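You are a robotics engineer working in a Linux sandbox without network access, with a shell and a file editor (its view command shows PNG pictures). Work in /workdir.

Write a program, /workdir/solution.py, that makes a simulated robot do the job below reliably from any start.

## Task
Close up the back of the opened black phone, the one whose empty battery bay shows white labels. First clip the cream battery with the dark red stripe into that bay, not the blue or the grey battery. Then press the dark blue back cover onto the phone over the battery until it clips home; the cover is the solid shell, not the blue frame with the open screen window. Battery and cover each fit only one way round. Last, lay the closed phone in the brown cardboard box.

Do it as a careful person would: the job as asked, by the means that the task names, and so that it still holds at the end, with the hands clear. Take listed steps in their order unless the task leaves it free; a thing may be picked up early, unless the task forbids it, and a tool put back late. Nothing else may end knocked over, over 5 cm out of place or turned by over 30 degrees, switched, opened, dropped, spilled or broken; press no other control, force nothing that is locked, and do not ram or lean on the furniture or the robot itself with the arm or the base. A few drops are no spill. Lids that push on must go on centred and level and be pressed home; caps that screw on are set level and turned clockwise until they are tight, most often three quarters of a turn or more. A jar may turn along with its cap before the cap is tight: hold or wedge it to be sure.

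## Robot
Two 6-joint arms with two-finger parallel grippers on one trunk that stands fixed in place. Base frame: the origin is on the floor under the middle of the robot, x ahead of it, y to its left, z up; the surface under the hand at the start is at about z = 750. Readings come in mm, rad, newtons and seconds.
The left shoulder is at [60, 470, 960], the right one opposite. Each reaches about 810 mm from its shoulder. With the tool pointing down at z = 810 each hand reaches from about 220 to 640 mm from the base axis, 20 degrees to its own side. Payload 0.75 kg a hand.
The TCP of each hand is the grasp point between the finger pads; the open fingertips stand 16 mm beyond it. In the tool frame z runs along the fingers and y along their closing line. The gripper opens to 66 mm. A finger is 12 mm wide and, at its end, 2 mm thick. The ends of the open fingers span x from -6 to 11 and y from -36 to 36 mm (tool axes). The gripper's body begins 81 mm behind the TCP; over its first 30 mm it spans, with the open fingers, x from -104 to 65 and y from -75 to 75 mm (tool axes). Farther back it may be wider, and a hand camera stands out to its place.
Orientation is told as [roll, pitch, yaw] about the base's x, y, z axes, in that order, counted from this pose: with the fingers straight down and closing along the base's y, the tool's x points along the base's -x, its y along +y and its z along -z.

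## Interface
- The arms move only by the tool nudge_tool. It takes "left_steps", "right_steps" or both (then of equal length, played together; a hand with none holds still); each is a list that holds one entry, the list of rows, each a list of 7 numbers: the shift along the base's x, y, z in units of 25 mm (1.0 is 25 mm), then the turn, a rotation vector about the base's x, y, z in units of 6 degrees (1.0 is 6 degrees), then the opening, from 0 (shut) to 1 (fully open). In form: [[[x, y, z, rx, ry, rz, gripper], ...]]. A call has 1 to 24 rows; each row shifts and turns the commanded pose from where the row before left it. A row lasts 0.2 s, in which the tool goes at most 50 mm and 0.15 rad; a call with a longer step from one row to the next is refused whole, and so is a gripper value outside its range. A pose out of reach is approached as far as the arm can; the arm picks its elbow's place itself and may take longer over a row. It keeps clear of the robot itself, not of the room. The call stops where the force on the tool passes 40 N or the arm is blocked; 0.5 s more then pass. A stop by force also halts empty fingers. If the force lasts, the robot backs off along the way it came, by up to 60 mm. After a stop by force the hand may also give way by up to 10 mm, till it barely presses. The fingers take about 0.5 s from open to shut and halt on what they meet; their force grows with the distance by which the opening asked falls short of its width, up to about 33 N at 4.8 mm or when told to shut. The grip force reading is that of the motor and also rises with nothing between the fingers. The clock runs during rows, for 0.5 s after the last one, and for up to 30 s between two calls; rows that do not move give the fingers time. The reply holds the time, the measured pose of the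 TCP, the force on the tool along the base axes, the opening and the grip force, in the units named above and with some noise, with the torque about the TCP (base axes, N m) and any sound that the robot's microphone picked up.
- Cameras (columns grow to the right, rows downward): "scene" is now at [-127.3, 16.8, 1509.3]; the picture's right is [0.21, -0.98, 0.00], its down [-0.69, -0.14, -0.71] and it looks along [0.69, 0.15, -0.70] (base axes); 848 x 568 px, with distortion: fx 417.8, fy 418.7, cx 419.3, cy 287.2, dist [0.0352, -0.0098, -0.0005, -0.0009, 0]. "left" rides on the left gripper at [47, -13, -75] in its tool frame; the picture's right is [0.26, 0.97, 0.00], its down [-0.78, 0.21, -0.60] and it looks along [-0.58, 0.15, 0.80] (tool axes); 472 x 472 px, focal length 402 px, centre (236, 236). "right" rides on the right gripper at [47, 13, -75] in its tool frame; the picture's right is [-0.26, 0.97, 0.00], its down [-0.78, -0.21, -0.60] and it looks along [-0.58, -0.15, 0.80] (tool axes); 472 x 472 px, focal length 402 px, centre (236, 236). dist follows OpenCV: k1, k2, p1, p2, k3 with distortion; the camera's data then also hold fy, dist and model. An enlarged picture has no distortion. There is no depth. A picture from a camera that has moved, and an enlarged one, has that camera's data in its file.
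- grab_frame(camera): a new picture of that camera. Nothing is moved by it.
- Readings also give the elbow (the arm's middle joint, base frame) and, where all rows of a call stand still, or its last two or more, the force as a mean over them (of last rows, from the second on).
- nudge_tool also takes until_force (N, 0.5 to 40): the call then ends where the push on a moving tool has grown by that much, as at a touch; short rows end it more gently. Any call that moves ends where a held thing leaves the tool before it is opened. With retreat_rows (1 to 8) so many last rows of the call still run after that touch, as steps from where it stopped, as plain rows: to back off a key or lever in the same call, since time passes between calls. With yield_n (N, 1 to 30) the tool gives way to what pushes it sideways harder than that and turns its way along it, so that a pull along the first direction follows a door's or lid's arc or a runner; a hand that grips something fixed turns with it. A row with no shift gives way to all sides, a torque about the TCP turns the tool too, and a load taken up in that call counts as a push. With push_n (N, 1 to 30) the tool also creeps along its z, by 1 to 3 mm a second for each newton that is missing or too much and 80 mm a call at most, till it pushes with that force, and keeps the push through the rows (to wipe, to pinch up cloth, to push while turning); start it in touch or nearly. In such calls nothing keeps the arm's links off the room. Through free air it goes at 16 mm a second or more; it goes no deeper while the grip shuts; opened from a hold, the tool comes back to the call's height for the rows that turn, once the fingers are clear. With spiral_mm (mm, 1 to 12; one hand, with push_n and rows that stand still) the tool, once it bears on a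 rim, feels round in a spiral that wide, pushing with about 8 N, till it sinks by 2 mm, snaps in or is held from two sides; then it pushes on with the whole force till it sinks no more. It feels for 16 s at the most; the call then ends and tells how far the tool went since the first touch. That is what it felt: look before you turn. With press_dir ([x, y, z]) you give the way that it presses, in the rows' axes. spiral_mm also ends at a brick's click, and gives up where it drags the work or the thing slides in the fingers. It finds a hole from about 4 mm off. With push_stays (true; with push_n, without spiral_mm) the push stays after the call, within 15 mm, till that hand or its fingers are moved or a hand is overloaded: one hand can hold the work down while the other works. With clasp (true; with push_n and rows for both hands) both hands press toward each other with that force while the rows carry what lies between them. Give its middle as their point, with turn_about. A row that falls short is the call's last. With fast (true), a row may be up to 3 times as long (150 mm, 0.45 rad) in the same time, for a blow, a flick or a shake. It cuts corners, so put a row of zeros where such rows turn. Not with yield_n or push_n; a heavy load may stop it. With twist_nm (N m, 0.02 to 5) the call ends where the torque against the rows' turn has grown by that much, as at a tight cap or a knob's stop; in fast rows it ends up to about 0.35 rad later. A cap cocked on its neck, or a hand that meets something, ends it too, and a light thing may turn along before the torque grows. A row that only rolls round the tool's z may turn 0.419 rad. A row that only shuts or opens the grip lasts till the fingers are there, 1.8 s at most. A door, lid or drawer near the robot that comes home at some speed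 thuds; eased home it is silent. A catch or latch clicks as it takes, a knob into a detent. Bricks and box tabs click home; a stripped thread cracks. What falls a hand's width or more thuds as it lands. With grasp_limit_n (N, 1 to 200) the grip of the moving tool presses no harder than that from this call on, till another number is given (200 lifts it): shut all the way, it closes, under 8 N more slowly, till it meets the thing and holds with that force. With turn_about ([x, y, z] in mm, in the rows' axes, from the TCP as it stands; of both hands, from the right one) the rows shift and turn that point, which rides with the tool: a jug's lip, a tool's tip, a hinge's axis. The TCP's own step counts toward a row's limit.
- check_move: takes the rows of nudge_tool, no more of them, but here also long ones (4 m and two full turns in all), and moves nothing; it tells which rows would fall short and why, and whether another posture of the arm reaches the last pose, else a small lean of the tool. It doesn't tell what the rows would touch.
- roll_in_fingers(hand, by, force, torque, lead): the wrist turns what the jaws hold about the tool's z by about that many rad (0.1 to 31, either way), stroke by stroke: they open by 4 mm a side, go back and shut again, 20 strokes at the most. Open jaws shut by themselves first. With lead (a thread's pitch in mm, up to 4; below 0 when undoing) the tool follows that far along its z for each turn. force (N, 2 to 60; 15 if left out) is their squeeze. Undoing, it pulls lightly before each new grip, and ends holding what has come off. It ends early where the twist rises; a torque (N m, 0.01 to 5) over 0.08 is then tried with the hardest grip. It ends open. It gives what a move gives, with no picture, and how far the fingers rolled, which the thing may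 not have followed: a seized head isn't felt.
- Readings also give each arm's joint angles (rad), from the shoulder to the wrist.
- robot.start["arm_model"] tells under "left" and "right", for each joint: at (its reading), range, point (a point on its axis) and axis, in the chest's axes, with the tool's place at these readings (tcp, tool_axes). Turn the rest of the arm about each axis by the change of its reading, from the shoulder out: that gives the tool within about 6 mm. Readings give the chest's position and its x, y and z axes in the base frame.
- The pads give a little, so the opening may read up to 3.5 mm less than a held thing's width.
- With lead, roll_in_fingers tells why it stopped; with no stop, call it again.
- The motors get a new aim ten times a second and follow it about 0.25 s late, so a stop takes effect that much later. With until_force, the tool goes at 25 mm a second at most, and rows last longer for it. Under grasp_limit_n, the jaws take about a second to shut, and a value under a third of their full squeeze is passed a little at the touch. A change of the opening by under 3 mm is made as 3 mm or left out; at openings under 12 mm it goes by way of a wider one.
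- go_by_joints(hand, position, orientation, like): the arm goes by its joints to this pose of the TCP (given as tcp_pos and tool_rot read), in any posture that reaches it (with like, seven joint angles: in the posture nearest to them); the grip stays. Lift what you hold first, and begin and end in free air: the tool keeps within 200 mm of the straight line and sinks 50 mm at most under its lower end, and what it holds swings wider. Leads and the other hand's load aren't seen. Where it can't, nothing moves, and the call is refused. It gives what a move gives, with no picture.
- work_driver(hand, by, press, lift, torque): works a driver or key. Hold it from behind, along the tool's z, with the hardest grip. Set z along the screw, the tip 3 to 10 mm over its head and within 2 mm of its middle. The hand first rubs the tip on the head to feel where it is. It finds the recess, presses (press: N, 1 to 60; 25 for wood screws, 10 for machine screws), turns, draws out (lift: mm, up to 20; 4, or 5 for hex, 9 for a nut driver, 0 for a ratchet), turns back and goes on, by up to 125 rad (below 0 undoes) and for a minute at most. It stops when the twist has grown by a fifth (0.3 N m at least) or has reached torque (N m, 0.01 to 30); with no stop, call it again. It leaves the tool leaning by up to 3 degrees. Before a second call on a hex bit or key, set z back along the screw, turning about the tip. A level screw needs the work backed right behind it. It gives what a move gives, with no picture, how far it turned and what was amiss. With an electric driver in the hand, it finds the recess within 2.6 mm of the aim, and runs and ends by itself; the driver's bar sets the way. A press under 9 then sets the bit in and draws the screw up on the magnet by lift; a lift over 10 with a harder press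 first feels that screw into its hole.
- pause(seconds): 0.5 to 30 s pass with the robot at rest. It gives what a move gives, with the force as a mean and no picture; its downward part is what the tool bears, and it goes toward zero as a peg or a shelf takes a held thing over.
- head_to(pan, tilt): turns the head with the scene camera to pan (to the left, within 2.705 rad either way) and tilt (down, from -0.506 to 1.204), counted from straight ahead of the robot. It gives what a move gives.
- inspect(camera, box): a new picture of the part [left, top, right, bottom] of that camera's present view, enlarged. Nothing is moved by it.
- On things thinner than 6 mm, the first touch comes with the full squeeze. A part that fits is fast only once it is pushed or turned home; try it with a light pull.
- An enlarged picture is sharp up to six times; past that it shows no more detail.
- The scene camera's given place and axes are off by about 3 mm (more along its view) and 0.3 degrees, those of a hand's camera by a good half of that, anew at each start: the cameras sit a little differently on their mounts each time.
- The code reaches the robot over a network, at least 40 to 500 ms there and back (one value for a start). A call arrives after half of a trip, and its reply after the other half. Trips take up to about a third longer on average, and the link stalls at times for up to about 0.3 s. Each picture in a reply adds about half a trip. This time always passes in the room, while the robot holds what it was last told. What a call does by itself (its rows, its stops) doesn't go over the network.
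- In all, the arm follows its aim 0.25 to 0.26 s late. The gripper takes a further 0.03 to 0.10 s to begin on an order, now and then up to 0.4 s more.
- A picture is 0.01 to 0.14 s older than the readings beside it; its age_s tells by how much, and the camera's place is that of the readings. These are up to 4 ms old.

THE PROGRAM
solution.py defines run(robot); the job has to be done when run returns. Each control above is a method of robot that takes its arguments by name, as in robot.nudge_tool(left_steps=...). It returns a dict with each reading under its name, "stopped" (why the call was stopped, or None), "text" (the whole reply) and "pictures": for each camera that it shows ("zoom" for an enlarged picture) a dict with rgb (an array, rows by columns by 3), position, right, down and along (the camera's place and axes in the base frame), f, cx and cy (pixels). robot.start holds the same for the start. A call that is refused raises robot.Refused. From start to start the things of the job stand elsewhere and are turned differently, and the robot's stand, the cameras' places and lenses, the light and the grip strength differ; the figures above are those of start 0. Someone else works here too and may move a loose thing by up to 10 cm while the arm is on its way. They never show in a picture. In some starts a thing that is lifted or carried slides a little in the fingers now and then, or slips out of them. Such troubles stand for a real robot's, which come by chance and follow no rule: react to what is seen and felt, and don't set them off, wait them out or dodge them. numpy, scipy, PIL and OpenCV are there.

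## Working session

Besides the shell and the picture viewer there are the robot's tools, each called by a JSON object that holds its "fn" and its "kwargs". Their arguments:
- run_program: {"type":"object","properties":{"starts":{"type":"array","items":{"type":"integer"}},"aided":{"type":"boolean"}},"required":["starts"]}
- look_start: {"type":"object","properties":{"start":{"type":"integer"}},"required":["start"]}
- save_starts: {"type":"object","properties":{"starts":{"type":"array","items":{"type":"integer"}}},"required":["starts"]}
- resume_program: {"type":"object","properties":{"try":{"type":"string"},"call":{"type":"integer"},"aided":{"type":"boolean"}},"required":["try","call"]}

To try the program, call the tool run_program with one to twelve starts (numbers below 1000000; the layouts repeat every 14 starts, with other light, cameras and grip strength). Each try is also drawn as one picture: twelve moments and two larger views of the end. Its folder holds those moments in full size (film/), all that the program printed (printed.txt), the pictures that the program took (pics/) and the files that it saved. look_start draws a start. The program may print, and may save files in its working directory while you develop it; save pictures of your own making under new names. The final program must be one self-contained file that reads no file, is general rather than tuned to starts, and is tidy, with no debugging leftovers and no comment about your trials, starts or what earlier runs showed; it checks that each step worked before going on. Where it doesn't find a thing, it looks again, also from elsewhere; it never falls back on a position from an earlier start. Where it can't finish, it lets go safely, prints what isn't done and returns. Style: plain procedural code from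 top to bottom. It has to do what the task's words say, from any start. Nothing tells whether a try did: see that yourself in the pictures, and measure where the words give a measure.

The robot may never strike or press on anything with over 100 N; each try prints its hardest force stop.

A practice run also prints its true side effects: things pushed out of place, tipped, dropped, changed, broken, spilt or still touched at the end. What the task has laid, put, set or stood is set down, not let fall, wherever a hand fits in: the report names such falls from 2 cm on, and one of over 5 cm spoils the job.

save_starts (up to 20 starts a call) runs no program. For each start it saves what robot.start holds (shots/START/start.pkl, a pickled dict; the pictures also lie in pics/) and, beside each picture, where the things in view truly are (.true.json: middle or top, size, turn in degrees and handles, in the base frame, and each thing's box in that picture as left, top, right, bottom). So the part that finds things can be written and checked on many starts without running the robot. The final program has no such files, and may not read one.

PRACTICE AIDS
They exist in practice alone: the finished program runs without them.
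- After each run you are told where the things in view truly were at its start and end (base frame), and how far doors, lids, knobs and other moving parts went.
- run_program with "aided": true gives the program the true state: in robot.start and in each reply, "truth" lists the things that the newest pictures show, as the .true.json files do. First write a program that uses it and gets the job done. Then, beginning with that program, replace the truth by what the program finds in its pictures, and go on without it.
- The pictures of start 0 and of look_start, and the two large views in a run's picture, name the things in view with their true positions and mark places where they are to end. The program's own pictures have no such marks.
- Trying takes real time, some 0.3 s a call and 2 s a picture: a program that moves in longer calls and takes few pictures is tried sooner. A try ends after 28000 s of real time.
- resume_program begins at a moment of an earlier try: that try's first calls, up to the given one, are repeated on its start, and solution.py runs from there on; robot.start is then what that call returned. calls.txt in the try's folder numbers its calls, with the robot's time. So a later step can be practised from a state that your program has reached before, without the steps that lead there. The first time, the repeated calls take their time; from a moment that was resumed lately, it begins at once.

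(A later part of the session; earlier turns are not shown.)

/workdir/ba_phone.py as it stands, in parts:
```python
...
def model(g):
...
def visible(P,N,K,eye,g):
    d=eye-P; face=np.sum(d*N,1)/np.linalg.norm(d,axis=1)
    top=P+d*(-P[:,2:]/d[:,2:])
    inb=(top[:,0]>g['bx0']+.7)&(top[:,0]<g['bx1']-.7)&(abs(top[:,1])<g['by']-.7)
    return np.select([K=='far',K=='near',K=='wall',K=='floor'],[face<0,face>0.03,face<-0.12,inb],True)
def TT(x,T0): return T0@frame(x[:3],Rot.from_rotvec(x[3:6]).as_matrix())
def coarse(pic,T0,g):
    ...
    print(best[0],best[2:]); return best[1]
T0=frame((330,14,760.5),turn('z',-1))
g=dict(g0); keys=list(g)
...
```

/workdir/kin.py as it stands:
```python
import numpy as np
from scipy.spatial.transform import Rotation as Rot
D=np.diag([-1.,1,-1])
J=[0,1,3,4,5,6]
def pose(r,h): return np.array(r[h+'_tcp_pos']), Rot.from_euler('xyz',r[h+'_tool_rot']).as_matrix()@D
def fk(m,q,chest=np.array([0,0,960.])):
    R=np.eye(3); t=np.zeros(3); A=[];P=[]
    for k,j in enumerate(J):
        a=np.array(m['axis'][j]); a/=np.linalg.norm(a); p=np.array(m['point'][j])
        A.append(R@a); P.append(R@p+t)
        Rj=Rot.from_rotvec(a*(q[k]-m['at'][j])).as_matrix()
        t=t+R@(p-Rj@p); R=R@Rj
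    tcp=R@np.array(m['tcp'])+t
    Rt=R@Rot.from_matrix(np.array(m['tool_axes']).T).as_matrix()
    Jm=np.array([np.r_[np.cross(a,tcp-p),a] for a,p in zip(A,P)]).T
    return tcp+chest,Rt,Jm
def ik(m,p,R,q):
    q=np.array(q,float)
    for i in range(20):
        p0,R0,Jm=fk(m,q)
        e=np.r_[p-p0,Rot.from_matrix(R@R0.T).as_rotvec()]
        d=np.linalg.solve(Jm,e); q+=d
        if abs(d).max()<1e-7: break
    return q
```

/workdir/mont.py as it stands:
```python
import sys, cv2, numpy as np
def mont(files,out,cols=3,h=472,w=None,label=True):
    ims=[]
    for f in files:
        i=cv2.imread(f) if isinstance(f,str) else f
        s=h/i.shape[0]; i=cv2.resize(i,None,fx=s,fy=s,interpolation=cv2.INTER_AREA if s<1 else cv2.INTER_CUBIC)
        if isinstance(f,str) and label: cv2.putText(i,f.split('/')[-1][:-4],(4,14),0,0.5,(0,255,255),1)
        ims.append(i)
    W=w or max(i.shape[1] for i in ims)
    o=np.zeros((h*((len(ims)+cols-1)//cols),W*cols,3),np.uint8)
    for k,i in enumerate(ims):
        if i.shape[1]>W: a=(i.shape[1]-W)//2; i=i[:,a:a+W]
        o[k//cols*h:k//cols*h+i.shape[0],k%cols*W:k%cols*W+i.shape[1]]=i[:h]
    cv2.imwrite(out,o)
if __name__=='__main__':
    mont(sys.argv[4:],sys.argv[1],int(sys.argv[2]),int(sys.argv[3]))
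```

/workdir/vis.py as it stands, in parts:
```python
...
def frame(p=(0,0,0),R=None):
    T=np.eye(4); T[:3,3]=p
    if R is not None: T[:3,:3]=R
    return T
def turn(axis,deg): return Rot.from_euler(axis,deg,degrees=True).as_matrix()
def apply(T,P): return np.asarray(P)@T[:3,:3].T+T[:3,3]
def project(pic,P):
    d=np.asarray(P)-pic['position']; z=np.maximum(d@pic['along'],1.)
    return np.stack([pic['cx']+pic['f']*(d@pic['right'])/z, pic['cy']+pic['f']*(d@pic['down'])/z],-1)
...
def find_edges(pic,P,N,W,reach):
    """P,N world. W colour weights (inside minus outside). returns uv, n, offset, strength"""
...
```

{"fn": "run_program", "kwargs": {"starts": [4,10], "aided": true}}

```text
start 4: the program ran to its end; ended at 284 s after 147 calls; force stops 0; side effects: none; picture: runs/007_start4/film.png
truly, at the start (base frame, mm): opened keypad phone middle [313.0, 2.0, 756.0], turned 72.0 degrees; box for repaired phones top [520.0, -27.0, 758.0], turned 76.0 degrees; cream phone battery middle [350.0, -100.0, 788.0], turned 90.0 degrees; phone back cover middle [350.0, 150.0, 781.0], turned 90.0 degrees; hot air heat knob middle [419.0, -252.0, 808.0], turned to -0.0 degrees (shut -120.0, open 120.0); small transformer middle [354.0, -101.0, 767.0], turned 90.0 degrees; solder wire spool middle [366.0, 150.0, 763.0], turned 90.0 degrees; hot air switch middle [424.0, -295.0, 807.0], turned to 12.0 degrees (shut 12.0, open -12.0); hot air station middle [495.0, -266.0, 817.0], turned -90.0 degrees; hot air station flex middle [462.0, 116.0, 758.0]; hot air handpiece middle [534.0, -188.0, 795.0], turned -180.0 degrees; hot air station plug middle [460.0, 350.0, 783.0], turned 90.0 degrees; grey phone battery middle [495.0, 200.0, 753.0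], turned 172.0 degrees; box for repaired phones middle [522.0, -28.0, 785.0], turned 76.0 degrees; hot air cradle middle [543.0, -188.0, 780.0], turned 90.0 degrees; blue phone battery middle [555.0, 175.0, 753.0], turned -160.0 degrees
truly, at the end (base frame, mm): opened keypad phone middle [313.0, 2.0, 756.0], turned 72.0 degrees; box for repaired phones top [520.0, -27.0, 758.0], turned 76.0 degrees; phone back cover middle [350.0, 150.0, 781.0], turned 90.0 degrees; solder wire spool middle [366.0, 150.0, 763.0], turned 90.0 degrees; hot air station flex middle [462.0, 116.0, 758.0]; cream phone battery middle [350.0, -100.0, 788.0], turned 90.0 degrees; hot air switch middle [424.0, -295.0, 807.0], turned to 12.0 degrees (shut 12.0, open -12.0); small transformer middle [354.0, -101.0, 767.0], turned 90.0 degrees; hot air heat knob middle [419.0, -252.0, 808.0], turned to -0.0 degrees (shut -120.0, open 120.0); grey phone battery middle [495.0, 200.0, 753.0], turned 172.0 degrees; hot air station middle [495.0, -266.0, 817.0], turned -90.0 degrees; box for repaired phones middle [522.0, -28.0, 785.0], turned 76.0 degrees; blue phone battery middle [555.0, 175.0, 753.0], turned -160.0 degrees; hot air station plug middle [460.0, 350.0, 783.0], turned 90.0 degrees; hot air handpiece middle [534.0, -188.0, 795.0], turned -180.0 degrees; hot air cradle middle [543.0, -188.0, 780.0], turned 90.0 degrees
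truly, parts that move: hot air heat knob turns from -120 (shut) to 120 (open) degrees: -0 at the start, -0 to -0 on the way, -0 at the end; hot air switch turns from 12 (shut) to -12 (open) degrees: 12 at the start, 12 to 12 on the way, 12 at the end

start 10: the program ran to its end; ended at 312 s after 148 calls; force stops 0; side effects: none; picture: runs/007_start10/film.png
truly, at the start (base frame, mm): opened keypad phone middle [263.0, 4.0, 756.0], turned 125.0 degrees; box for repaired phones top [550.0, 38.0, 752.0], turned -180.0 degrees; cream phone battery middle [350.0, -100.0, 788.0], turned 90.0 degrees; phone back cover middle [350.0, 150.0, 781.0], turned 90.0 degrees; small transformer middle [355.0, -100.0, 767.0], turned 90.0 degrees; solder wire spool middle [365.0, 150.0, 763.0], turned 90.0 degrees; hot air heat knob middle [419.0, -252.0, 808.0], turned to -0.0 degrees (shut -120.0, open 120.0); hot air station flex middle [463.0, 118.0, 757.0]; hot air switch middle [424.0, -295.0, 807.0], turned to 12.0 degrees (shut 12.0, open -12.0); hot air station middle [495.0, -266.0, 817.0], turned -90.0 degrees; hot air handpiece middle [534.0, -188.0, 795.0], turned -180.0 degrees; grey phone battery middle [495.0, 200.0, 753.0], turned 172.0 degrees; hot air station plug middle [460.0, 350.0, 783.0], turned 90.0 degrees; hot air cradle middle [543.0, -188.0, 780.0], turned 90.0 degrees; box for repaired phones middle [550.0, 38.0, 780.0], turned -180.0 degrees; blue phone battery middle [555.0, 175.0, 753.0], turned -160.0 degrees
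truly, at the end (base frame, mm): opened keypad phone middle [263.0, 4.0, 756.0], turned 125.0 degrees; box for repaired phones top [550.0, 38.0, 752.0], turned -180.0 degrees; phone back cover middle [350.0, 150.0, 781.0], turned 90.0 degrees; solder wire spool middle [365.0, 150.0, 763.0], turned 90.0 degrees; hot air station flex middle [463.0, 118.0, 757.0]; cream phone battery middle [350.0, -100.0, 788.0], turned 90.0 degrees; small transformer middle [355.0, -100.0, 767.0], turned 90.0 degrees; hot air switch middle [424.0, -295.0, 807.0], turned to 12.0 degrees (shut 12.0, open -12.0); hot air heat knob middle [419.0, -252.0, 808.0], turned to -0.0 degrees (shut -120.0, open 120.0); grey phone battery middle [495.0, 200.0, 753.0], turned 172.0 degrees; box for repaired phones middle [550.0, 38.0, 780.0], turned -180.0 degrees; hot air station middle [495.0, -266.0, 817.0], turned -90.0 degrees; blue phone battery middle [555.0, 175.0, 753.0], turned -160.0 degrees; hot air station plug middle [460.0, 350.0, 783.0], turned 90.0 degrees; hot air handpiece middle [534.0, -188.0, 795.0], turned -180.0 degrees; hot air cradle middle [543.0, -188.0, 780.0], turned 90.0 degrees
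truly, parts that move: hot air heat knob turns from -120 (shut) to 120 (open) degrees: -0 at the start, -0 to -0 on the way, -0 at the end; hot air switch turns from 12 (shut) to -12 (open) degrees: 12 at the start, 12 to 12 on the way, 12 at the end
```

```bash
cd /workdir; cat > fric.py <<'EOF'
from kin import *
import pickle,glob,sys
np.set_printoptions(suppress=True,linewidth=200,precision=1)
for run in sys.argv[1:]:
  M,L,P=pickle.load(open(f'runs/{run}/log.pkl','rb'))
  for hand in ('right','left'):
    rows=[];prev=None
    for tag,h,(p,R),r in L:
        if h!=hand: continue
        q=np.array(r[h+'_joint angles'])[J]; pm,Rm=pose(r,h)
        qm=ik(M[h],pm,Rm,q); qc=ik(M[h],p,R,q)
        sh=np.array(M[h]['point'][1])[:2]; Jm=fk(M[h],qm)[2]
        if prev is not None and tag in('big','small') and not r['stopped'] and np.linalg.norm(pm-p)<30: rows.append((qc-qm,qm-prev,Jm[2],tag=='big'))
        prev=qm
    E=np.array([r[0] for r in rows])*1000;Dq=np.array([r[1] for r in rows])*1000;Z=np.array([r[2] for r in rows])
    print(run,hand,len(rows))
    for j in range(6):
        out=[]
        for s in (1,-1):
            k=(s*Dq[:,j]>12)&(s*Dq[:,j]<400)
            A=np.c_[np.ones(k.sum()),(Z[k,j]-Z[:,j].mean())/100]
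            c=np.linalg.lstsq(A,E[k,j],rcond=None)[0]
            out.append(f'{s:+d}: n={k.sum():2d} mean {c[0]:6.1f} slope/100mm {c[1]:5.1f} sd {np.std(E[k,j]-A@c):4.1f}')
        print('  j',j,f'lever {Z[:,j].mean():5.0f}',' | '.join(out))
EOF
python3 fric.py 007_start4 007_start10; grep -v "None \[\]" runs/007_start4/out.txt runs/007_start10/out.txt | cut -c1-400 | head -5; python3 -c "
from mont import *
import pickle
M,L,P=pickle.load(open('runs/007_start4/log.pkl','rb'))
g=lambda i: (255*(P[i][2]['rgb'][...,::-1]/255.)**0.6).astype(np.uint8)
mont([g(-2),g(-1)],'tmp/a.png',2,480)"
```

```text
007_start4 right 54
  j 0 lever     0 +1: n=22 mean    3.1 slope/100mm   0.0 sd  2.8 | -1: n=24 mean   -2.3 slope/100mm   0.0 sd  3.5
  j 1 lever  -485 +1: n=22 mean   19.3 slope/100mm   3.4 sd  3.5 | -1: n=23 mean  -23.8 slope/100mm   9.1 sd  3.2
  j 2 lever  -276 +1: n=17 mean  -10.7 slope/100mm  15.0 sd  6.4 | -1: n=22 mean  -31.3 slope/100mm  -1.0 sd  7.4
  j 3 lever    -4 +1: n=25 mean    4.2 slope/100mm   3.6 sd  6.9 | -1: n=27 mean    3.9 slope/100mm  14.5 sd  8.9
  j 4 lever     1 +1: n=24 mean   14.8 slope/100mm  -1.5 sd  7.2 | -1: n=22 mean    9.9 slope/100mm  23.7 sd  6.8
  j 5 lever     0 +1: n=11 mean   -4.8 slope/100mm -16345.1 sd  5.0 | -1: n=16 mean   -7.1 slope/100mm 17355.2 sd  4.9
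007_start4 left 53
  j 0 lever     0 +1: n=25 mean   -1.8 slope/100mm   0.0 sd  2.9 | -1: n=24 mean   -4.9 slope/100mm   0.0 sd  3.1
  j 1 lever  -490 +1: n=24 mean   23.2 slope/100mm  -5.0 sd  4.5 | -1: n=18 mean  -19.7 slope/100mm   5.8 sd  2.8
  j 2 lever  -277 +1: n=17 mean  -18.1 slope/100mm  14.2 sd  6.0 | -1: n=20 mean  -43.3 slope/100mm  25.8 sd 11.0
  j 3 lever    -1 +1: n=24 mean    3.9 slope/100mm  -4.6 sd  7.6 | -1: n=28 mean    0.5 slope/100mm -16.8 sd  6.8
  j 4 lever     0 +1: n=25 mean   18.8 slope/100mm  -0.4 sd  8.9 | -1: n=18 mean    7.5 slope/100mm  -5.4 sd  5.6
  j 5 lever    -0 +1: n=15 mean   -4.0 slope/100mm 16704.8 sd  3.8 | -1: n=12 mean  -10.1 slope/100mm -16123.7 sd  5.8
007_start10 right 54
  j 0 lever     0 +1: n=27 mean    0.4 slope/100mm   0.0 sd  4.5 | -1: n=21 mean   -4.6 slope/100mm   0.0 sd  4.7
  j 1 lever  -479 +1: n=20 mean   25.2 slope/100mm  -1.5 sd  5.1 | -1: n=22 mean  -15.3 slope/100mm   6.5 sd  4.7
  j 2 lever  -274 +1: n=17 mean  -22.0 slope/100mm  23.6 sd  9.7 | -1: n=19 mean  -39.0 slope/100mm -17.3 sd 11.6
  j 3 lever     1 +1: n=30 mean    5.1 slope/100mm -24.8 sd 10.7 | -1: n=24 mean    1.0 slope/100mm  -0.8 sd  9.5
  j 4 lever     1 +1: n=23 mean   20.6 slope/100mm   7.4 sd  9.3 | -1: n=22 mean   10.8 slope/100mm   0.7 sd  8.1
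  j 5 lever    -0 +1: n=12 mean   -4.2 slope/100mm 54607.0 sd  3.3 | -1: n=14 mean   -5.7 slope/100mm -30878.7 sd  5.3
007_start10 left 54
  j 0 lever     0 +1: n=24 mean   -0.6 slope/100mm   0.0 sd  2.6 | -1: n=25 mean   -2.4 slope/100mm   0.0 sd  3.5
  j 1 lever  -488 +1: n=22 mean   15.1 slope/100mm   2.5 sd  3.3 | -1: n=23 mean  -26.7 slope/100mm   8.5 sd  3.9
  j 2 lever  -275 +1: n=18 mean   -1.8 slope/100mm  19.6 sd  4.9 | -1: n=19 mean  -17.1 slope/100mm   7.0 sd  5.6
  j 3 lever    -1 +1: n=21 mean    3.8 slope/100mm  -5.1 sd  8.5 | -1: n=27 mean   -2.1 slope/100mm -20.5 sd  7.5
  j 4 lever     4 +1: n=21 mean    6.1 slope/100mm  -5.4 sd  5.1 | -1: n=25 mean   -4.3 slope/100mm  -2.7 sd  5.1
  j 5 lever     0 +1: n=14 mean   -2.0 slope/100mm 54855.9 sd  6.6 | -1: n=12 mean   -6.7 slope/100mm -2734.8 sd  5.4
```

View /workdir/tmp/a.png

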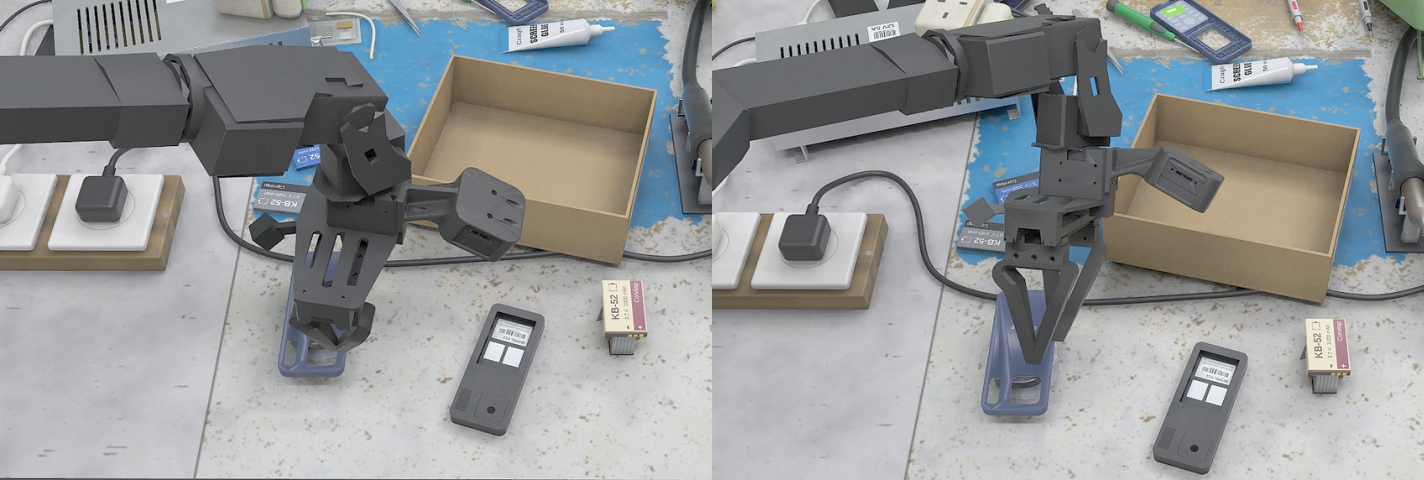

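```bash
cd /workdir; cat > fric2.py <<'EOF'
from kin import *
import pickle,glob,sys
np.set_printoptions(suppress=True,linewidth=200,precision=2)
for run in sys.argv[1:]:
  LL=pickle.load(open(f'runs/{run}/log.pkl','rb')); M,L=LL[:2]
  for hand in ('right','left'):
    rows=[];prev=None
    for tag,h,(p,R),r in L:
        if h!=hand: continue
        q=np.array(r[h+'_joint angles'])[J]; pm,Rm=pose(r,h)
        qm=ik(M[h],pm,Rm,q); qc=ik(M[h],p,R,q)
        Jm=fk(M[h],qm)[2].copy(); Jm[:3]/=1000
        tau=Jm.T@np.r_[r[h+'_contact_force'],r[h+'_torque']]
        if prev is not None and not r['stopped'] and np.linalg.norm(pm-p)<30: rows.append((qc-qm,qm-prev,tau,Jm[2],tag))
        prev=qm
    if len(rows)<10: continue
    E=np.array([r[0] for r in rows])*1000;Dq=np.array([r[1] for r in rows])*1000;T=np.array([r[2] for r in rows]); Z=np.array([r[3] for r in rows]); sm=np.array([r[4]!='big' for r in rows])
    print(run,hand,len(rows))
    for j in range(6):
        A=np.c_[np.ones(len(E)),T[:,j]]; c=np.linalg.lstsq(A[sm],E[sm,j],rcond=None)[0]
        out=[f'e = {c[0]:6.1f} + {c[1]:6.1f}*tau  sd small {np.std((E[:,j]-A@c)[sm]):4.1f} all {np.std(E[:,j]-A@c):4.1f}']
        for s in (1,-1):
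            k=(s*Dq[:,j]>8)&(s*Dq[:,j]<400)
            out.append(f'{s:+d}: n={k.sum():2d} tau {T[k,j].mean():6.2f} sd {T[k,j].std():4.2f}')
        print('  j',j,' | '.join(out))
EOF
python3 fric2.py 003_start0 007_start4 007_start10 2>/dev/null
```

```text
003_start0 right 124
  j 0 e =   -1.8 +   -4.1*tau  sd small  2.0 all  2.0 | +1: n= 0 tau    nan sd  nan | -1: n= 0 tau    nan sd  nan
  j 1 e =    0.7 +    1.3*tau  sd small 13.6 all 13.6 | +1: n= 2 tau   2.81 sd 0.09 | -1: n= 1 tau  -0.95 sd 0.00
  j 2 e =  -22.7 +   -1.5*tau  sd small  4.3 all  4.3 | +1: n=16 tau  -5.73 sd 1.11 | -1: n=15 tau   5.75 sd 1.34
  j 3 e =    2.5 +   -0.3*tau  sd small  2.7 all  2.7 | +1: n= 6 tau   0.02 sd 0.09 | -1: n= 5 tau  -0.14 sd 0.13
  j 4 e =   13.7 +    0.9*tau  sd small  3.6 all  3.6 | +1: n= 7 tau   3.38 sd 1.11 | -1: n= 8 tau  -3.39 sd 1.65
  j 5 e =   -3.3 +  -73.2*tau  sd small  3.0 all  3.0 | +1: n=10 tau  -0.00 sd 0.02 | -1: n= 8 tau   0.01 sd 0.03
007_start4 right 55
  j 0 e =    1.0 +   -4.1*tau  sd small  2.7 all  3.7 | +1: n=23 tau  -0.38 sd 0.40 | -1: n=24 tau   0.44 sd 0.37
  j 1 e =  -11.2 +   10.3*tau  sd small 12.6 all 11.6 | +1: n=24 tau   2.24 sd 0.98 | -1: n=23 tau  -0.23 sd 0.59
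  j 2 e =  -23.3 +   -1.8*tau  sd small  7.7 all  7.8 | +1: n=17 tau  -5.63 sd 1.23 | -1: n=22 tau   6.38 sd 1.07
  j 3 e =    4.5 +  -14.0*tau  sd small  3.2 all  8.3 | +1: n=25 tau  -0.02 sd 0.18 | -1: n=29 tau   0.09 sd 0.21
  j 4 e =   17.3 +    1.1*tau  sd small  5.3 all  7.3 | +1: n=26 tau   2.91 sd 3.02 | -1: n=22 tau  -2.60 sd 2.81
  j 5 e =   -6.8 +    5.1*tau  sd small  4.1 all  6.3 | +1: n=12 tau  -0.02 sd 0.04 | -1: n=17 tau   0.02 sd 0.04
007_start4 left 56
  j 0 e =   -3.8 +    0.2*tau  sd small  3.0 all  3.4 | +1: n=25 tau  -0.31 sd 0.43 | -1: n=28 tau   0.42 sd 0.55
  j 1 e =    4.5 +    3.9*tau  sd small 20.5 all 17.7 | +1: n=26 tau   2.00 sd 0.97 | -1: n=19 tau  -0.17 sd 0.46
  j 2 e =  -33.5 +   -1.9*tau  sd small 11.9 all 10.1 | +1: n=19 tau  -4.65 sd 2.46 | -1: n=22 tau   5.75 sd 1.28
  j 3 e =    1.9 +   -1.1*tau  sd small  7.7 all  7.9 | +1: n=25 tau  -0.00 sd 0.20 | -1: n=28 tau   0.03 sd 0.17
  j 4 e =   16.6 +    1.1*tau  sd small 10.8 all  8.2 | +1: n=27 tau   3.00 sd 2.82 | -1: n=19 tau  -2.35 sd 2.89
  j 5 e =   -7.2 +   21.1*tau  sd small  5.1 all  5.8 | +1: n=16 tau  -0.01 sd 0.03 | -1: n=14 tau   0.00 sd 0.02
007_start10 right 55
  j 0 e =   -5.9 +   -3.7*tau  sd small  2.3 all  5.1 | +1: n=28 tau  -0.36 sd 0.51 | -1: n=22 tau   0.43 sd 0.34
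  j 1 e =   10.1 +    3.1*tau  sd small 17.1 all 16.5 | +1: n=20 tau   1.78 sd 1.35 | -1: n=22 tau  -0.17 sd 0.42
  j 2 e =  -38.6 +   -2.1*tau  sd small  8.2 all 12.4 | +1: n=17 tau  -5.10 sd 0.80 | -1: n=20 tau   5.35 sd 0.87
  j 3 e =    6.3 +   -5.8*tau  sd small  4.7 all 10.6 | +1: n=31 tau  -0.05 sd 0.17 | -1: n=24 tau   0.10 sd 0.17
  j 4 e =   23.8 +    1.9*tau  sd small  5.8 all  9.4 | +1: n=24 tau   2.56 sd 1.96 | -1: n=22 tau  -2.48 sd 2.59
  j 5 e =   -6.2 +    1.2*tau  sd small  4.5 all  7.9 | +1: n=14 tau  -0.02 sd 0.05 | -1: n=14 tau   0.02 sd 0.04
007_start10 left 57
  j 0 e =   -2.6 +    0.2*tau  sd small  3.8 all  3.4 | +1: n=24 tau  -0.27 sd 0.59 | -1: n=29 tau   0.19 sd 0.61
  j 1 e =  -16.9 +   13.6*tau  sd small 13.9 all 15.4 | +1: n=24 tau   1.99 sd 0.82 | -1: n=25 tau   0.11 sd 0.92
  j 2 e =   -4.7 +   -1.5*tau  sd small  7.9 all  6.9 | +1: n=20 tau  -4.04 sd 2.92 | -1: n=21 tau   5.96 sd 0.93
  j 3 e =    2.7 +   10.8*tau  sd small  7.0 all  9.6 | +1: n=21 tau  -0.06 sd 0.16 | -1: n=27 tau   0.07 sd 0.16
  j 4 e =   -4.1 +    0.9*tau  sd small  9.1 all  7.8 | +1: n=21 tau   3.18 sd 2.31 | -1: n=27 tau  -1.88 sd 3.04
  j 5 e =   -1.8 +   26.4*tau  sd small  7.9 all  7.1 | +1: n=14 tau  -0.01 sd 0.05 | -1: n=13 tau   0.03 sd 0.05
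```

```bash
cd /workdir; cat > tv.py <<'EOF'
from vis import *
from kin import pose,J,ik,fk
import pickle,sys
from scipy.optimize import least_squares
np.set_printoptions(suppress=True,linewidth=200,precision=2)
src=open('ba_phone.py').read()
exec(src[src.index('DARK='):src.index("T0=frame((330")])
g={'hw': 23.52, 'r': 6.29, 'zb': -9.51, 'inset': 0, 'bx0': -5, 'bx1': 49, 'by': 17.5, 'bd': -5.86, 'lx0': 25.95, 'lx1': 46.05, 'ly': 15.03, 'sx0': 4.9, 'sx1': 22, 'sy0': 1.47, 'sy1': 15.03, 'lensx': -42.05, 'lensy': -8, 'lensr': 3.3}
P,N,K,W,I=model(g)
def fit(pic,T,rs):
    for reach in rs:
        v=visible(P,N,K,apply(np.linalg.inv(T),pic['position']),g)
        uv,n,st=find_edges(pic,apply(T,P),N@T[:3,:3].T,W,reach); v&=st>3
        s=least_squares(lambda x:np.sum((project(pic,apply(TT(x,T),P[v]))-uv[v])*n[v],1),np.zeros(6),loss='cauchy',f_scale=max(.4,reach/4),x_scale='jac',max_nfev=10)
        T=TT(s.x,T)
    return T,np.median(abs(s.fun)),v.sum()
for run in sys.argv[1:]:
  M,L,PICS=pickle.load(open(f'runs/{run}/log.pkl','rb'))
  for h in ('right','left'):
    pp=[p for p in PICS if p[0]=='phone' and p[1]==h]; t=pp[0][4]['opened keypad phone']
    T0=frame(t['centre'][:2]+[760.5],turn('z',t['yaw']-90)); T=coarse(pp[0][2],T0,g); out=[]; pq=None
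    for p in pp:
        T,e,n=fit(p[2],T,[12,8,5,3,2,2]); tp,R=pose(p[3],h)
        tip=tp+R[:,2]*16; true=apply(T0@np.linalg.inv(T),tip); q=ik(M[h],tp,R,np.array(p[3][h+'_joint angles'])[J])
        w=np.degrees(Rot.from_matrix(T0[:3,:3]@T[:3,:3].T).as_rotvec())
        out.append(np.r_[true-tip,w,e,np.sign(q-(q if pq is None else pq))]); pq=q
    out=np.array(out); print(run,h,'mean',out.mean(0)[:7],'sd',out.std(0)[:6])
    if h=='right': print(out[:8])
EOF
python3 tv.py 007_start4 007_start10
```

```text
91.93917083740234 (2, -2, 2)
007_start4 right mean [-0.64 -0.7   1.52  2.51  0.94 -0.88  0.16] sd [0.38 0.43 0.42 0.19 0.11 0.12]
[[-0.66 -0.11  1.27  2.69  0.99 -0.72  0.13  0.    0.    0.    0.    0.    0.  ]
 [-1.15 -0.97  1.16  2.32  0.96 -0.85  0.16  1.   -1.    1.   -1.   -1.    1.  ]
 [-0.66 -0.76  1.53  2.65  1.   -0.77  0.18 -1.    1.   -1.    1.    1.   -1.  ]
 [-1.02 -1.33  1.    2.81  0.95 -0.71  0.17  1.    1.    1.   -1.   -1.   -1.  ]
 [-1.01 -0.42  1.29  2.39  0.82 -0.95  0.18  1.   -1.    1.    1.   -1.    1.  ]
 [-1.1  -0.7   1.17  2.66  1.01 -0.73  0.13 -1.    1.   -1.    1.    1.   -1.  ]
 [ 0.12 -0.35  1.57  2.32  0.81 -1.06  0.15 -1.   -1.    1.    1.   -1.   -1.  ]
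 [-0.3  -1.09  2.14  2.13  1.27 -0.9   0.23  1.   -1.    1.   -1.   -1.    1.  ]]
73.08356547355652 (4, -6, 8)
007_start4 left mean [-1.29  6.94  1.33  2.68 -2.38 -7.25  0.15] sd [6.68 6.91 8.85 4.87 6.   0.8 ]
92.51506686210631 (0, -3, 2)
007_start10 right mean [-1.63  0.07  4.18  2.61  2.99 -1.37  0.2 ] sd [0.68 0.94 0.89 0.46 0.54 0.29]
[[-1.53  1.63  5.32  1.93  3.03 -1.84  0.31  0.    0.    0.    0.    0.    0.  ]
 [-3.2  -1.66  2.67  3.79  3.02 -1.09  0.21  1.   -1.   -1.   -1.    1.    1.  ]
 [-1.22 -0.04  4.16  2.9   3.22 -1.27  0.24 -1.    1.   -1.    1.    1.   -1.  ]
 [-0.94  0.24  3.99  3.16  3.28 -1.31  0.15 -1.    1.    1.    1.    1.    1.  ]
 [-2.11  0.45  3.52  2.1   2.84 -1.54  0.19  1.   -1.    1.   -1.   -1.   -1.  ]
 [-2.31 -0.86  3.56  2.53  2.73 -1.13  0.18  1.    1.   -1.   -1.    1.    1.  ]
 [-1.13  2.01  4.98  2.05  2.5  -1.41  0.19 -1.    1.    1.    1.    1.   -1.  ]
 [-2.03  0.03  3.58  2.4   2.96 -1.17  0.15  1.    1.   -1.   -1.    1.    1.  ]]
88.17986583709715 (4, -4, 0)
007_start10 left mean [-2.33  0.84 -0.19  0.78  1.86  1.05  0.14] sd [0.23 0.65 0.65 0.3  0.27 0.18]
```

```bash
cd /workdir
mkdir -p src mains; cat > src/a_motion.py <<'EOF'
"""Close up a keypad phone: clip in its battery, press on its back cover, lay it in the box.

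Poses are 4x4 matrices in the base frame (mm). The head camera finds things, each hand's camera
measures them against its own fingers, and every step is looked at before the next one begins.
"""
import cv2
import numpy as np
from numpy.linalg import inv, norm
from scipy import ndimage
from scipy.spatial.transform import Rotation

HANDS = ("left", "right")
SIDE = {"left": 1, "right": -1}
BENCH = 750.0
FULL_OPEN = 66.0
JOINTS = [0, 1, 3, 4, 5, 6]
DOWN = np.diag([-1.0, 1.0, -1.0, 1.0])

world = {}
arms = {hand: {} for hand in HANDS}


class Trouble(Exception):
    """A step went wrong; the text says how."""


# ---------------------------------------------------------------- geometry

def shift(x=0.0, y=0.0, z=0.0):
    pose = np.eye(4)
    pose[:3, 3] = x, y, z
    return pose


def spin(vector):
    pose = np.eye(4)
    pose[:3, :3] = Rotation.from_rotvec(vector).as_matrix()
    return pose


def turn(x=0.0, y=0.0, z=0.0):
    return spin(np.radians([x, y, z]))


def rotvec(pose):
    return Rotation.from_matrix(pose[:3, :3]).as_rotvec()


def apply(pose, points):
    return np.asarray(points, float) @ pose[:3, :3].T + pose[:3, 3]


def placed(position, pose):
    """The orientation of pose at another position."""
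    result = pose.copy()
    result[:3, 3] = position
    return result


def yaw_of(pose):
    return np.degrees(np.arctan2(pose[1, 0], pose[0, 0]))


def tilt_of(pose):
    return np.degrees(np.arccos(np.clip(pose[2, 2], -1, 1)))


def gap_between(goal, pose):
    """Shift (mm) and rotation vector (rad) that lead from pose to goal."""
    return np.r_[goal[:3, 3] - pose[:3, 3], rotvec(goal @ inv(pose))]


# ---------------------------------------------------------------- arms

def call(name, **arguments):
    reply = getattr(world["robot"], name)(**arguments)
    if "left_tcp_pos" in reply:
        world["readings"] = reply
    return reply


def reading(hand, name):
    return np.array(world["readings"][f"{hand}_{name}"])


def read_pose(hand):
    pose = shift(*reading(hand, "tcp_pos"))
    pose[:3, :3] = Rotation.from_euler("xyz", reading(hand, "tool_rot")).as_matrix()
    return pose @ DOWN


def tool_pose(hand):
    """The tool's pose, with the error of the read orientation taken out."""
    pose = read_pose(hand)
    return placed(pose[:3, 3], arms[hand]["skew"] @ pose)


def forward(hand, angles):
    """The read pose of the tool at these joint angles, and its Jacobian."""
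    model = world["robot"].start["arm_model"][hand]
    chain = shift(*world["robot"].start["chest position"])
    axes, points = [], []
    for joint, angle in zip(JOINTS, angles):
        axis, point = np.array(model["axis"][joint]), np.array(model["point"][joint])
        axes.append(chain[:3, :3] @ axis)
        points.append(apply(chain, point))
        chain = chain @ shift(*point) @ spin(axis * (angle - model["at"][joint])) @ shift(*-point)
    tool = shift(*model["tcp"])
    tool[:3, :3] = Rotation.from_matrix(np.transpose(model["tool_axes"])).as_matrix()
    tool = chain @ tool
    return tool, np.vstack([np.cross(axes, tool[:3, 3] - points).T, np.transpose(axes)])


def solve(hand, pose, angles):
    """Joint angles near the given ones for a read pose, or None if it is out of reach."""
    angles = np.array(angles, float)
    for _ in range(40):
        tool, jacobian = forward(hand, angles)
        step = np.linalg.lstsq(jacobian, gap_between(pose, tool), rcond=None)[0]
        angles += step / max(1.0, abs(step).max() / 0.3)
        if abs(step).max() < 1e-5:
            return angles
    return None


def joints_now(hand):
    angles = reading(hand, "joint angles")[JOINTS]
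    exact = solve(hand, read_pose(hand), angles)
    return angles if exact is None else exact


def joints_for(hand, goal):
    """Joint angles that bring the tool to goal with some travel to spare, or None."""
    model = world["robot"].start["arm_model"][hand]
    angles = solve(hand, placed(goal[:3, 3], inv(arms[hand]["skew"]) @ goal), np.array(model["at"])[JOINTS])
    if angles is None:
        return None
    angles = (angles + np.pi) % (2 * np.pi) - np.pi
    low, high = np.array(model["range"])[JOINTS].T
    inside = np.all(angles > low + 0.03) and np.all(angles < high - 0.03)
    return angles if inside and angles[2] > 0.4 and angles[4] > 0.2 else None


def friction(hand, angles):
    """By how much each joint's command must lead the joint to keep it moving (rad)."""
    lever = abs(forward(hand, angles)[1][2, 1])
    return np.array([3.0, 2.8 + 0.0375 * lever, 9.5, 2.0, 4.5, 3.0]) / 1000


def send(hand, rows, **options):
    return call("nudge_tool", **{f"{hand}_steps": [[list(map(float, row)) for row in rows]]}, **options)


def still_rows(hand, count):
    return [[0.0] * 6 + [arms[hand]["opening"] / FULL_OPEN]] * count


def move(hand, goal, pace=22.0, rest=0, **options):
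    """Go straight to goal at pace mm a row, leading every joint by its friction."""
    arm = arms[hand]
    first, last = joints_now(hand), joints_for(hand, goal)
    if last is None:
        raise Trouble(f"the {hand} arm cannot reach {np.round(goal[:3, 3])}")
    origin = read_pose(hand)[:3, 3]
    swing = abs(last - first)[[0, 3, 4, 5]].sum()
    count = int(np.ceil(max(norm(goal[:3, 3] - origin) / pace, swing / min(0.12, 0.012 * pace), 1)))
    width = friction(hand, last)
    lead, dragged = arm["lead"], first
    commands = [forward(hand, first + lead)[0]]
    for part in np.arange(1, count + 1) / count:
        between = first + part * (last - first)
        angles = solve(hand, placed(origin + part * (goal[:3, 3] - origin), forward(hand, between)[0]), between)
        angles = between if angles is None else angles
        moving = abs(angles - dragged) > 0.0006
        lead = np.where(moving, np.sign(angles - dragged) * width, lead)
        dragged = np.where(moving, angles, dragged)
        commands.append(forward(hand, angles + lead)[0])
    rows = []
    for before, after in zip(commands, commands[1:]):
        step = gap_between(after, before)
        pieces = int(np.ceil(max(norm(step[:3]) / 48, norm(step[3:]) / 0.145, 1)))
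        rows += [[*step[:3] / 25 / pieces, *np.degrees(step[3:]) / 6 / pieces, arm["opening"] / FULL_OPEN]] * pieces
    rows += still_rows(hand, rest)
    for index in range(0, len(rows), 24):
        reply = send(hand, rows[index:index + 24], **options)
        if reply["stopped"]:
            break
    reached = joints_now(hand)
    arm["lead"] = np.where(abs(reached - first) > 0.012, lead, np.clip(last + lead - reached, -width, width))
    return reply
EOF
cat > mains/motion_test.py <<'EOF'

import sys,pickle
def run(robot):
    sys.stdout=open('out.txt','w'); np.set_printoptions(suppress=True,linewidth=200,precision=1)
    world.update(robot=robot,readings=robot.start)
    for h in HANDS: arms[h].update(skew=np.eye(4),lead=np.zeros(6),opening=66.)
    rng=np.random.default_rng(1); LOG=[]
    for h in HANDS:
        o=HANDS[h=='left']
        move(o,shift(300,SIDE[o]*330,950)@DOWN)
        base=shift(300,20,850)@turn(SIDE[h]*-8,10)@DOWN
        for k in range(14):
            goal=shift(*rng.uniform(-1,1,3)*[12,12,12])@base@turn(*rng.uniform(-3,3,3))
            for it in range(5):
                q0=joints_now(h); l0=arms[h]['lead'].copy(); qg=joints_for(h,goal)
                r=move(h,goal,pace=6 if k else 22,rest=1)
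                e=gap_between(goal,tool_pose(h)); q1=joints_now(h)
                print(h,k,it,e[:3],np.degrees(e[3:]),'want',(qg-q0)*1000,'got',(q1-q0)*1000,r['stopped'],r['time'])
                LOG.append((h,k,it,e,qg-q0,q1-q0,l0))
    pickle.dump(LOG,open('log.pkl','wb')); sys.stdout.flush()
EOF
cat > build.sh <<'EOF'
#!/bin/bash
cd /workdir; cat src/[a-y]_*.py ${1:-src/z_run.py} > solution.py; python3 -m py_compile solution.py
EOF
chmod +x build.sh; ./build.sh mains/motion_test.py
```

```text
(no output)
```

{"fn": "run_program", "kwargs": {"starts": [2]}}

```text
start 2: the program ran to its end; ended at 187 s after 142 calls; force stops 0; side effects: none; picture: runs/008_start2/film.png
truly, at the start (base frame, mm): opened keypad phone middle [311.0, -18.0, 756.0], turned 81.0 degrees; box for repaired phones top [557.0, -44.0, 752.0], turned -10.0 degrees; phone back cover middle [350.0, 150.0, 781.0], turned 90.0 degrees; solder wire spool middle [366.0, 150.0, 763.0], turned 90.0 degrees; cream phone battery middle [350.0, -100.0, 788.0], turned 90.0 degrees; hot air station flex middle [463.0, 118.0, 757.0]; hot air heat knob middle [419.0, -252.0, 808.0], turned to -0.0 degrees (shut -120.0, open 120.0); small transformer middle [354.0, -101.0, 767.0], turned 90.0 degrees; hot air switch middle [424.0, -295.0, 807.0], turned to 12.0 degrees (shut 12.0, open -12.0); grey phone battery middle [495.0, 200.0, 753.0], turned 172.0 degrees; hot air station middle [495.0, -266.0, 817.0], turned -90.0 degrees; hot air station plug middle [460.0, 350.0, 783.0], turned 90.0 degrees; blue phone battery middle [555.0, 175.0, 753.0], turned -160.0 degrees; hot air handpiece middle [534.0, -188.0, 795.0], turned -180.0 degrees; hot air cradle middle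 [543.0, -188.0, 780.0], turned 90.0 degrees; box for repaired phones middle [557.0, -44.0, 780.0], turned -10.0 degrees
truly, at the end (base frame, mm): opened keypad phone middle [311.0, -18.0, 756.0], turned 81.0 degrees; box for repaired phones top [557.0, -44.0, 752.0], turned -10.0 degrees; cream phone battery middle [350.0, -100.0, 788.0], turned 90.0 degrees; phone back cover middle [350.0, 150.0, 781.0], turned 90.0 degrees; small transformer middle [354.0, -101.0, 767.0], turned 90.0 degrees; solder wire spool middle [366.0, 150.0, 763.0], turned 90.0 degrees; hot air station flex middle [463.0, 118.0, 757.0]; hot air station plug middle [460.0, 350.0, 783.0], turned 90.0 degrees; green flux lid middle [280.0, 480.0, 771.0], turned 90.0 degrees; flux jar middle [280.0, 480.0, 762.0], turned 90.0 degrees; charging hub plug middle [460.0, 447.0, 783.0], turned 90.0 degrees; box for repaired phones middle [557.0, -44.0, 780.0], turned -10.0 degrees; grey phone battery middle [495.0, 200.0, 753.0], turned 172.0 degrees; hot air heat knob middle [419.0, -252.0, 808.0], turned to -0.0 degrees (shut -120.0, open 120.0); blue phone battery middle [555.0, 175.0, 753.0], turned -160.0 degrees; black phone charger middle [460.0, 544.0, 792.0], turned 90.0 degrees
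truly, parts that move: hot air heat knob turns from -120 (shut) to 120 (open) degrees: -0 at the start, -0 to -0 on the way, -0 at the end; hot air switch turns from 12 (shut) to -12 (open) degrees: 12 at the start, 12 to 12 on the way, 12 at the end
```

```bash
cd /workdir; cat > mt.py <<'EOF'
import pickle,sys,numpy as np
np.set_printoptions(suppress=True,linewidth=200,precision=2)
L=pickle.load(open(sys.argv[1]+'/log.pkl','rb'))
for it in range(5):
    e=np.array([l[3] for l in L if l[2]==it and l[1]>0]); print(it,'rms',np.sqrt((e[:,:3]**2).mean(0)),np.degrees(np.sqrt((e[:,3:]**2).mean(0))),'max',abs(e[:,:3]).max(0),'median norm',np.median(np.linalg.norm(e[:,:3],axis=1)))
for j in range(6):
    w=np.array([l[4][j] for l in L if l[1]>0])*1000; g=np.array([l[5][j] for l in L if l[1]>0])*1000; l0=np.array([l[6][j] for l in L if l[1]>0])
    s=''
    for nm,k in (('same,big',(w*l0>0)&(abs(w)>8)),('rev,big',(w*l0<0)&(abs(w)>8)),('same,small',(w*l0>0)&(abs(w)<8)&(abs(w)>.6)),('rev,small',(w*l0<0)&(abs(w)<8)&(abs(w)>.6)),('none',abs(w)<.6)):
        o=((g-w)*np.sign(w))[k]; s+=f' | {nm} n={k.sum():2d} over {o.mean():5.1f} sd {o.std():3.1f}'
    print(j,s)
EOF
python3 mt.py runs/008_start2 2>/dev/null; sed -n 11,30p runs/008_start2/out.txt
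```

```text
0 rms [1.25 1.61 1.67] [0.25 0.22 0.24] max [3.86 4.53 2.99] median norm 2.2639265775032573
1 rms [0.95 1.41 1.97] [0.31 0.23 0.23] max [1.93 4.05 5.66] median norm 1.7201624228611787
2 rms [0.95 1.33 2.1 ] [0.32 0.22 0.18] max [2.53 2.98 4.46] median norm 2.0259574999479892
3 rms [1.08 1.56 1.92] [0.34 0.21 0.19] max [2.57 5.42 5.09] median norm 1.7411992154730027
4 rms [1.03 1.22 1.76] [0.26 0.22 0.22] max [2.33 2.68 3.46] median norm 1.9271927861906306
0  | same,big n=14 over   1.4 sd 1.3 | rev,big n= 8 over  -0.9 sd 2.6 | same,small n=25 over   0.1 sd 1.3 | rev,small n=56 over   0.1 sd 1.5 | none n=27 over  -0.5 sd 1.2
1  | same,big n=10 over   1.7 sd 4.3 | rev,big n=11 over  -1.1 sd 3.9 | same,small n=46 over   1.0 sd 2.5 | rev,small n=48 over  -1.5 sd 2.7 | none n=15 over  -0.7 sd 3.0
2  | same,big n=13 over   1.9 sd 8.3 | rev,big n=41 over   3.9 sd 7.8 | same,small n=31 over   2.2 sd 4.5 | rev,small n=40 over   3.5 sd 5.8 | none n= 5 over  -5.5 sd 4.0
3  | same,big n= 9 over  -0.1 sd 1.9 | rev,big n=12 over  -0.9 sd 2.1 | same,small n=66 over   0.4 sd 2.6 | rev,small n=23 over   0.2 sd 2.4 | none n=20 over   0.1 sd 1.8
4  | same,big n=18 over  -1.1 sd 6.0 | rev,big n=26 over   2.0 sd 7.5 | same,small n=43 over   2.6 sd 4.6 | rev,small n=36 over   3.0 sd 4.9 | none n= 7 over  -1.3 sd 5.1
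5  | same,big n=14 over   0.5 sd 4.4 | rev,big n=14 over  -1.2 sd 5.3 | same,small n=58 over   1.3 sd 3.7 | rev,small n=35 over   0.9 sd 3.1 | none n= 9 over   0.8 sd 2.1
left 2 0 [ 0.6 -0.6 -0.5] [-0.2 -0.   0.1] want [  22.2  -87.4  181.6  -16.2 -171.    25.7] got [  23.   -89.   182.4  -17.6 -167.5   26.2] None 18.4
left 2 1 [-0.3  1.1 -0.3] [ 0.4  0.1 -0.2] want [-0.8  1.6 -0.8  1.4 -3.5 -0.5] got [ -1.    0.3   1.    5.1 -10.8  -0.9] None 19.5
left 2 2 [-0.2 -0.2 -0.4] [ 0.1 -0.1 -0.2] want [ 0.3  1.3 -1.8 -3.7  7.3  0.4] got [-1.2 -0.4  0.2 -0.8  5.8  1.6] None 20.7
left 2 3 [-0.1  0.  -0.3] [0.  0.2 0.1] want [ 1.5  1.8 -2.  -2.9  1.5 -1.2] got [ 2.4  0.2 -0.8 -5.8 -0.4 -0.4] None 21.8
left 2 4 [-0.7 -0.1 -0.5] [ 0.1 -0.   0.2] want [-1.   1.5 -1.2  2.9  1.9 -0.7] got [-2.9  1.2 -2.3  4.9  2.8 -6.4] None 22.9
left 3 0 [-0.8  1.1 -0.4] [ 0.  -0.1  0.2] want [  12.1   38.2 -104.6   11.1   99.3  -37.4] got [  11.4   43.2 -114.8   11.9  105.8  -40.4] None 24.5
left 3 1 [ 0.1 -0.7  2.9] [-0.  -0.1  0. ] want [ 0.7 -4.9 10.2 -0.9 -6.5  3. ] got [ -0.4  -1.8  15.2   1.4 -12.2  -0.7] None 25.7
left 3 2 [-0.5  0.7 -2.4] [ 0.1 -0.   0.1] want [ 1.2 -3.1 -5.  -2.2  5.7  3.6] got [  0.4  -4.2 -11.3  -1.   11.9   1.8] None 26.8
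left 3 3 [-0.4  1.1 -1. ] [-0.1  0.2 -0.5] want [ 0.8  1.1  6.3 -1.2 -6.2  1.8] got [ 2.8  1.7  1.  -5.7 -4.9 14.5] None 27.9
left 3 4 [ 0.5  0.6 -0.3] [-0.   0.2  0.7] want [ -2.   -0.6   5.3   4.5  -1.2 -12.6] got [  0.7   0.1   2.4   0.8   0.7 -19.7] None 29.1
left 4 0 [ 0.2 -1.8  1.5] [ 0.  -0.3  0.1] want [-33.8  -6.4  27.5 -23.7 -35.4 -15.1] got [-37.4  -7.3  35.1 -18.  -37.8 -22.5] None 30.9
left 4 1 [-0.4  0.3 -2.4] [-0.   0.2 -0. ] want [ 3.6  0.9 -7.6 -5.7  2.4  7.4] got [  4.4  -2.1 -11.2  -9.3   6.8  11.2] None 32.0
left 4 2 [-0.9 -0.6 -0.6] [ 0.  -0.   0.1] want [-0.8  3.   3.6  3.6 -4.4 -3.8] got [-3.3  2.4  2.6  4.5 -2.1 -7.4] None 33.1
left 4 3 [ 0.2 -0.3  0.2] [-0.3  0.1 -0. ] want [ 2.6  0.6  0.9 -0.9 -2.3  3.6] got [ 3.9  1.3 -0.2 -5.1  0.3  7.4] None 34.3
left 4 4 [-1.2 -1.3 -0. ] [-0.3  0.1 -0.2] want [-1.4 -0.7  1.1  4.2 -2.6 -3.9] got [-3.4 -1.   1.   0.  -0.2  0.6] None 35.5
left 5 0 [-1.2  2.4 -0.6] [ 0.4  0.3 -0. ] want [  9.   12.3 -18.2  79.8  -7.7 -20.8] got [  9.8  14.6 -24.6  79.8 -12.7 -21. ] None 37.3
left 5 1 [ 1.8 -2.1  1.3] [-0.5 -0.4  0.1] want [-0.8 -2.3  6.4  0.   5.   0.2] got [-0.7 -1.5  9.4  0.6 13.7 -0.3] None 38.4
left 5 2 [-1.8  0.8 -0.7] [ 0.6  0.3 -0.2] want [-0.1 -0.8 -3.1 -0.6 -8.7  0.5] got [ -2.7  -4.    0.8   2.2 -20.3  -2.3] None 39.6
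left 5 3 [ 0.6 -0.1 -1.1] [-0.  -0.1 -0.2] want [ 2.6  3.2 -3.8 -2.7 11.6  2.8] got [ 3.1  0.2 -2.1 -2.  12.7  7.5] None 40.8
left 5 4 [-0.3  1.  -0.7] [0.3 0.2 0.1] want [-0.5  3.1 -1.7 -0.8 -1.1 -4.7] got [ 0.   1.8 -1.9 -0.3 -5.2 -7.5] None 41.9
```

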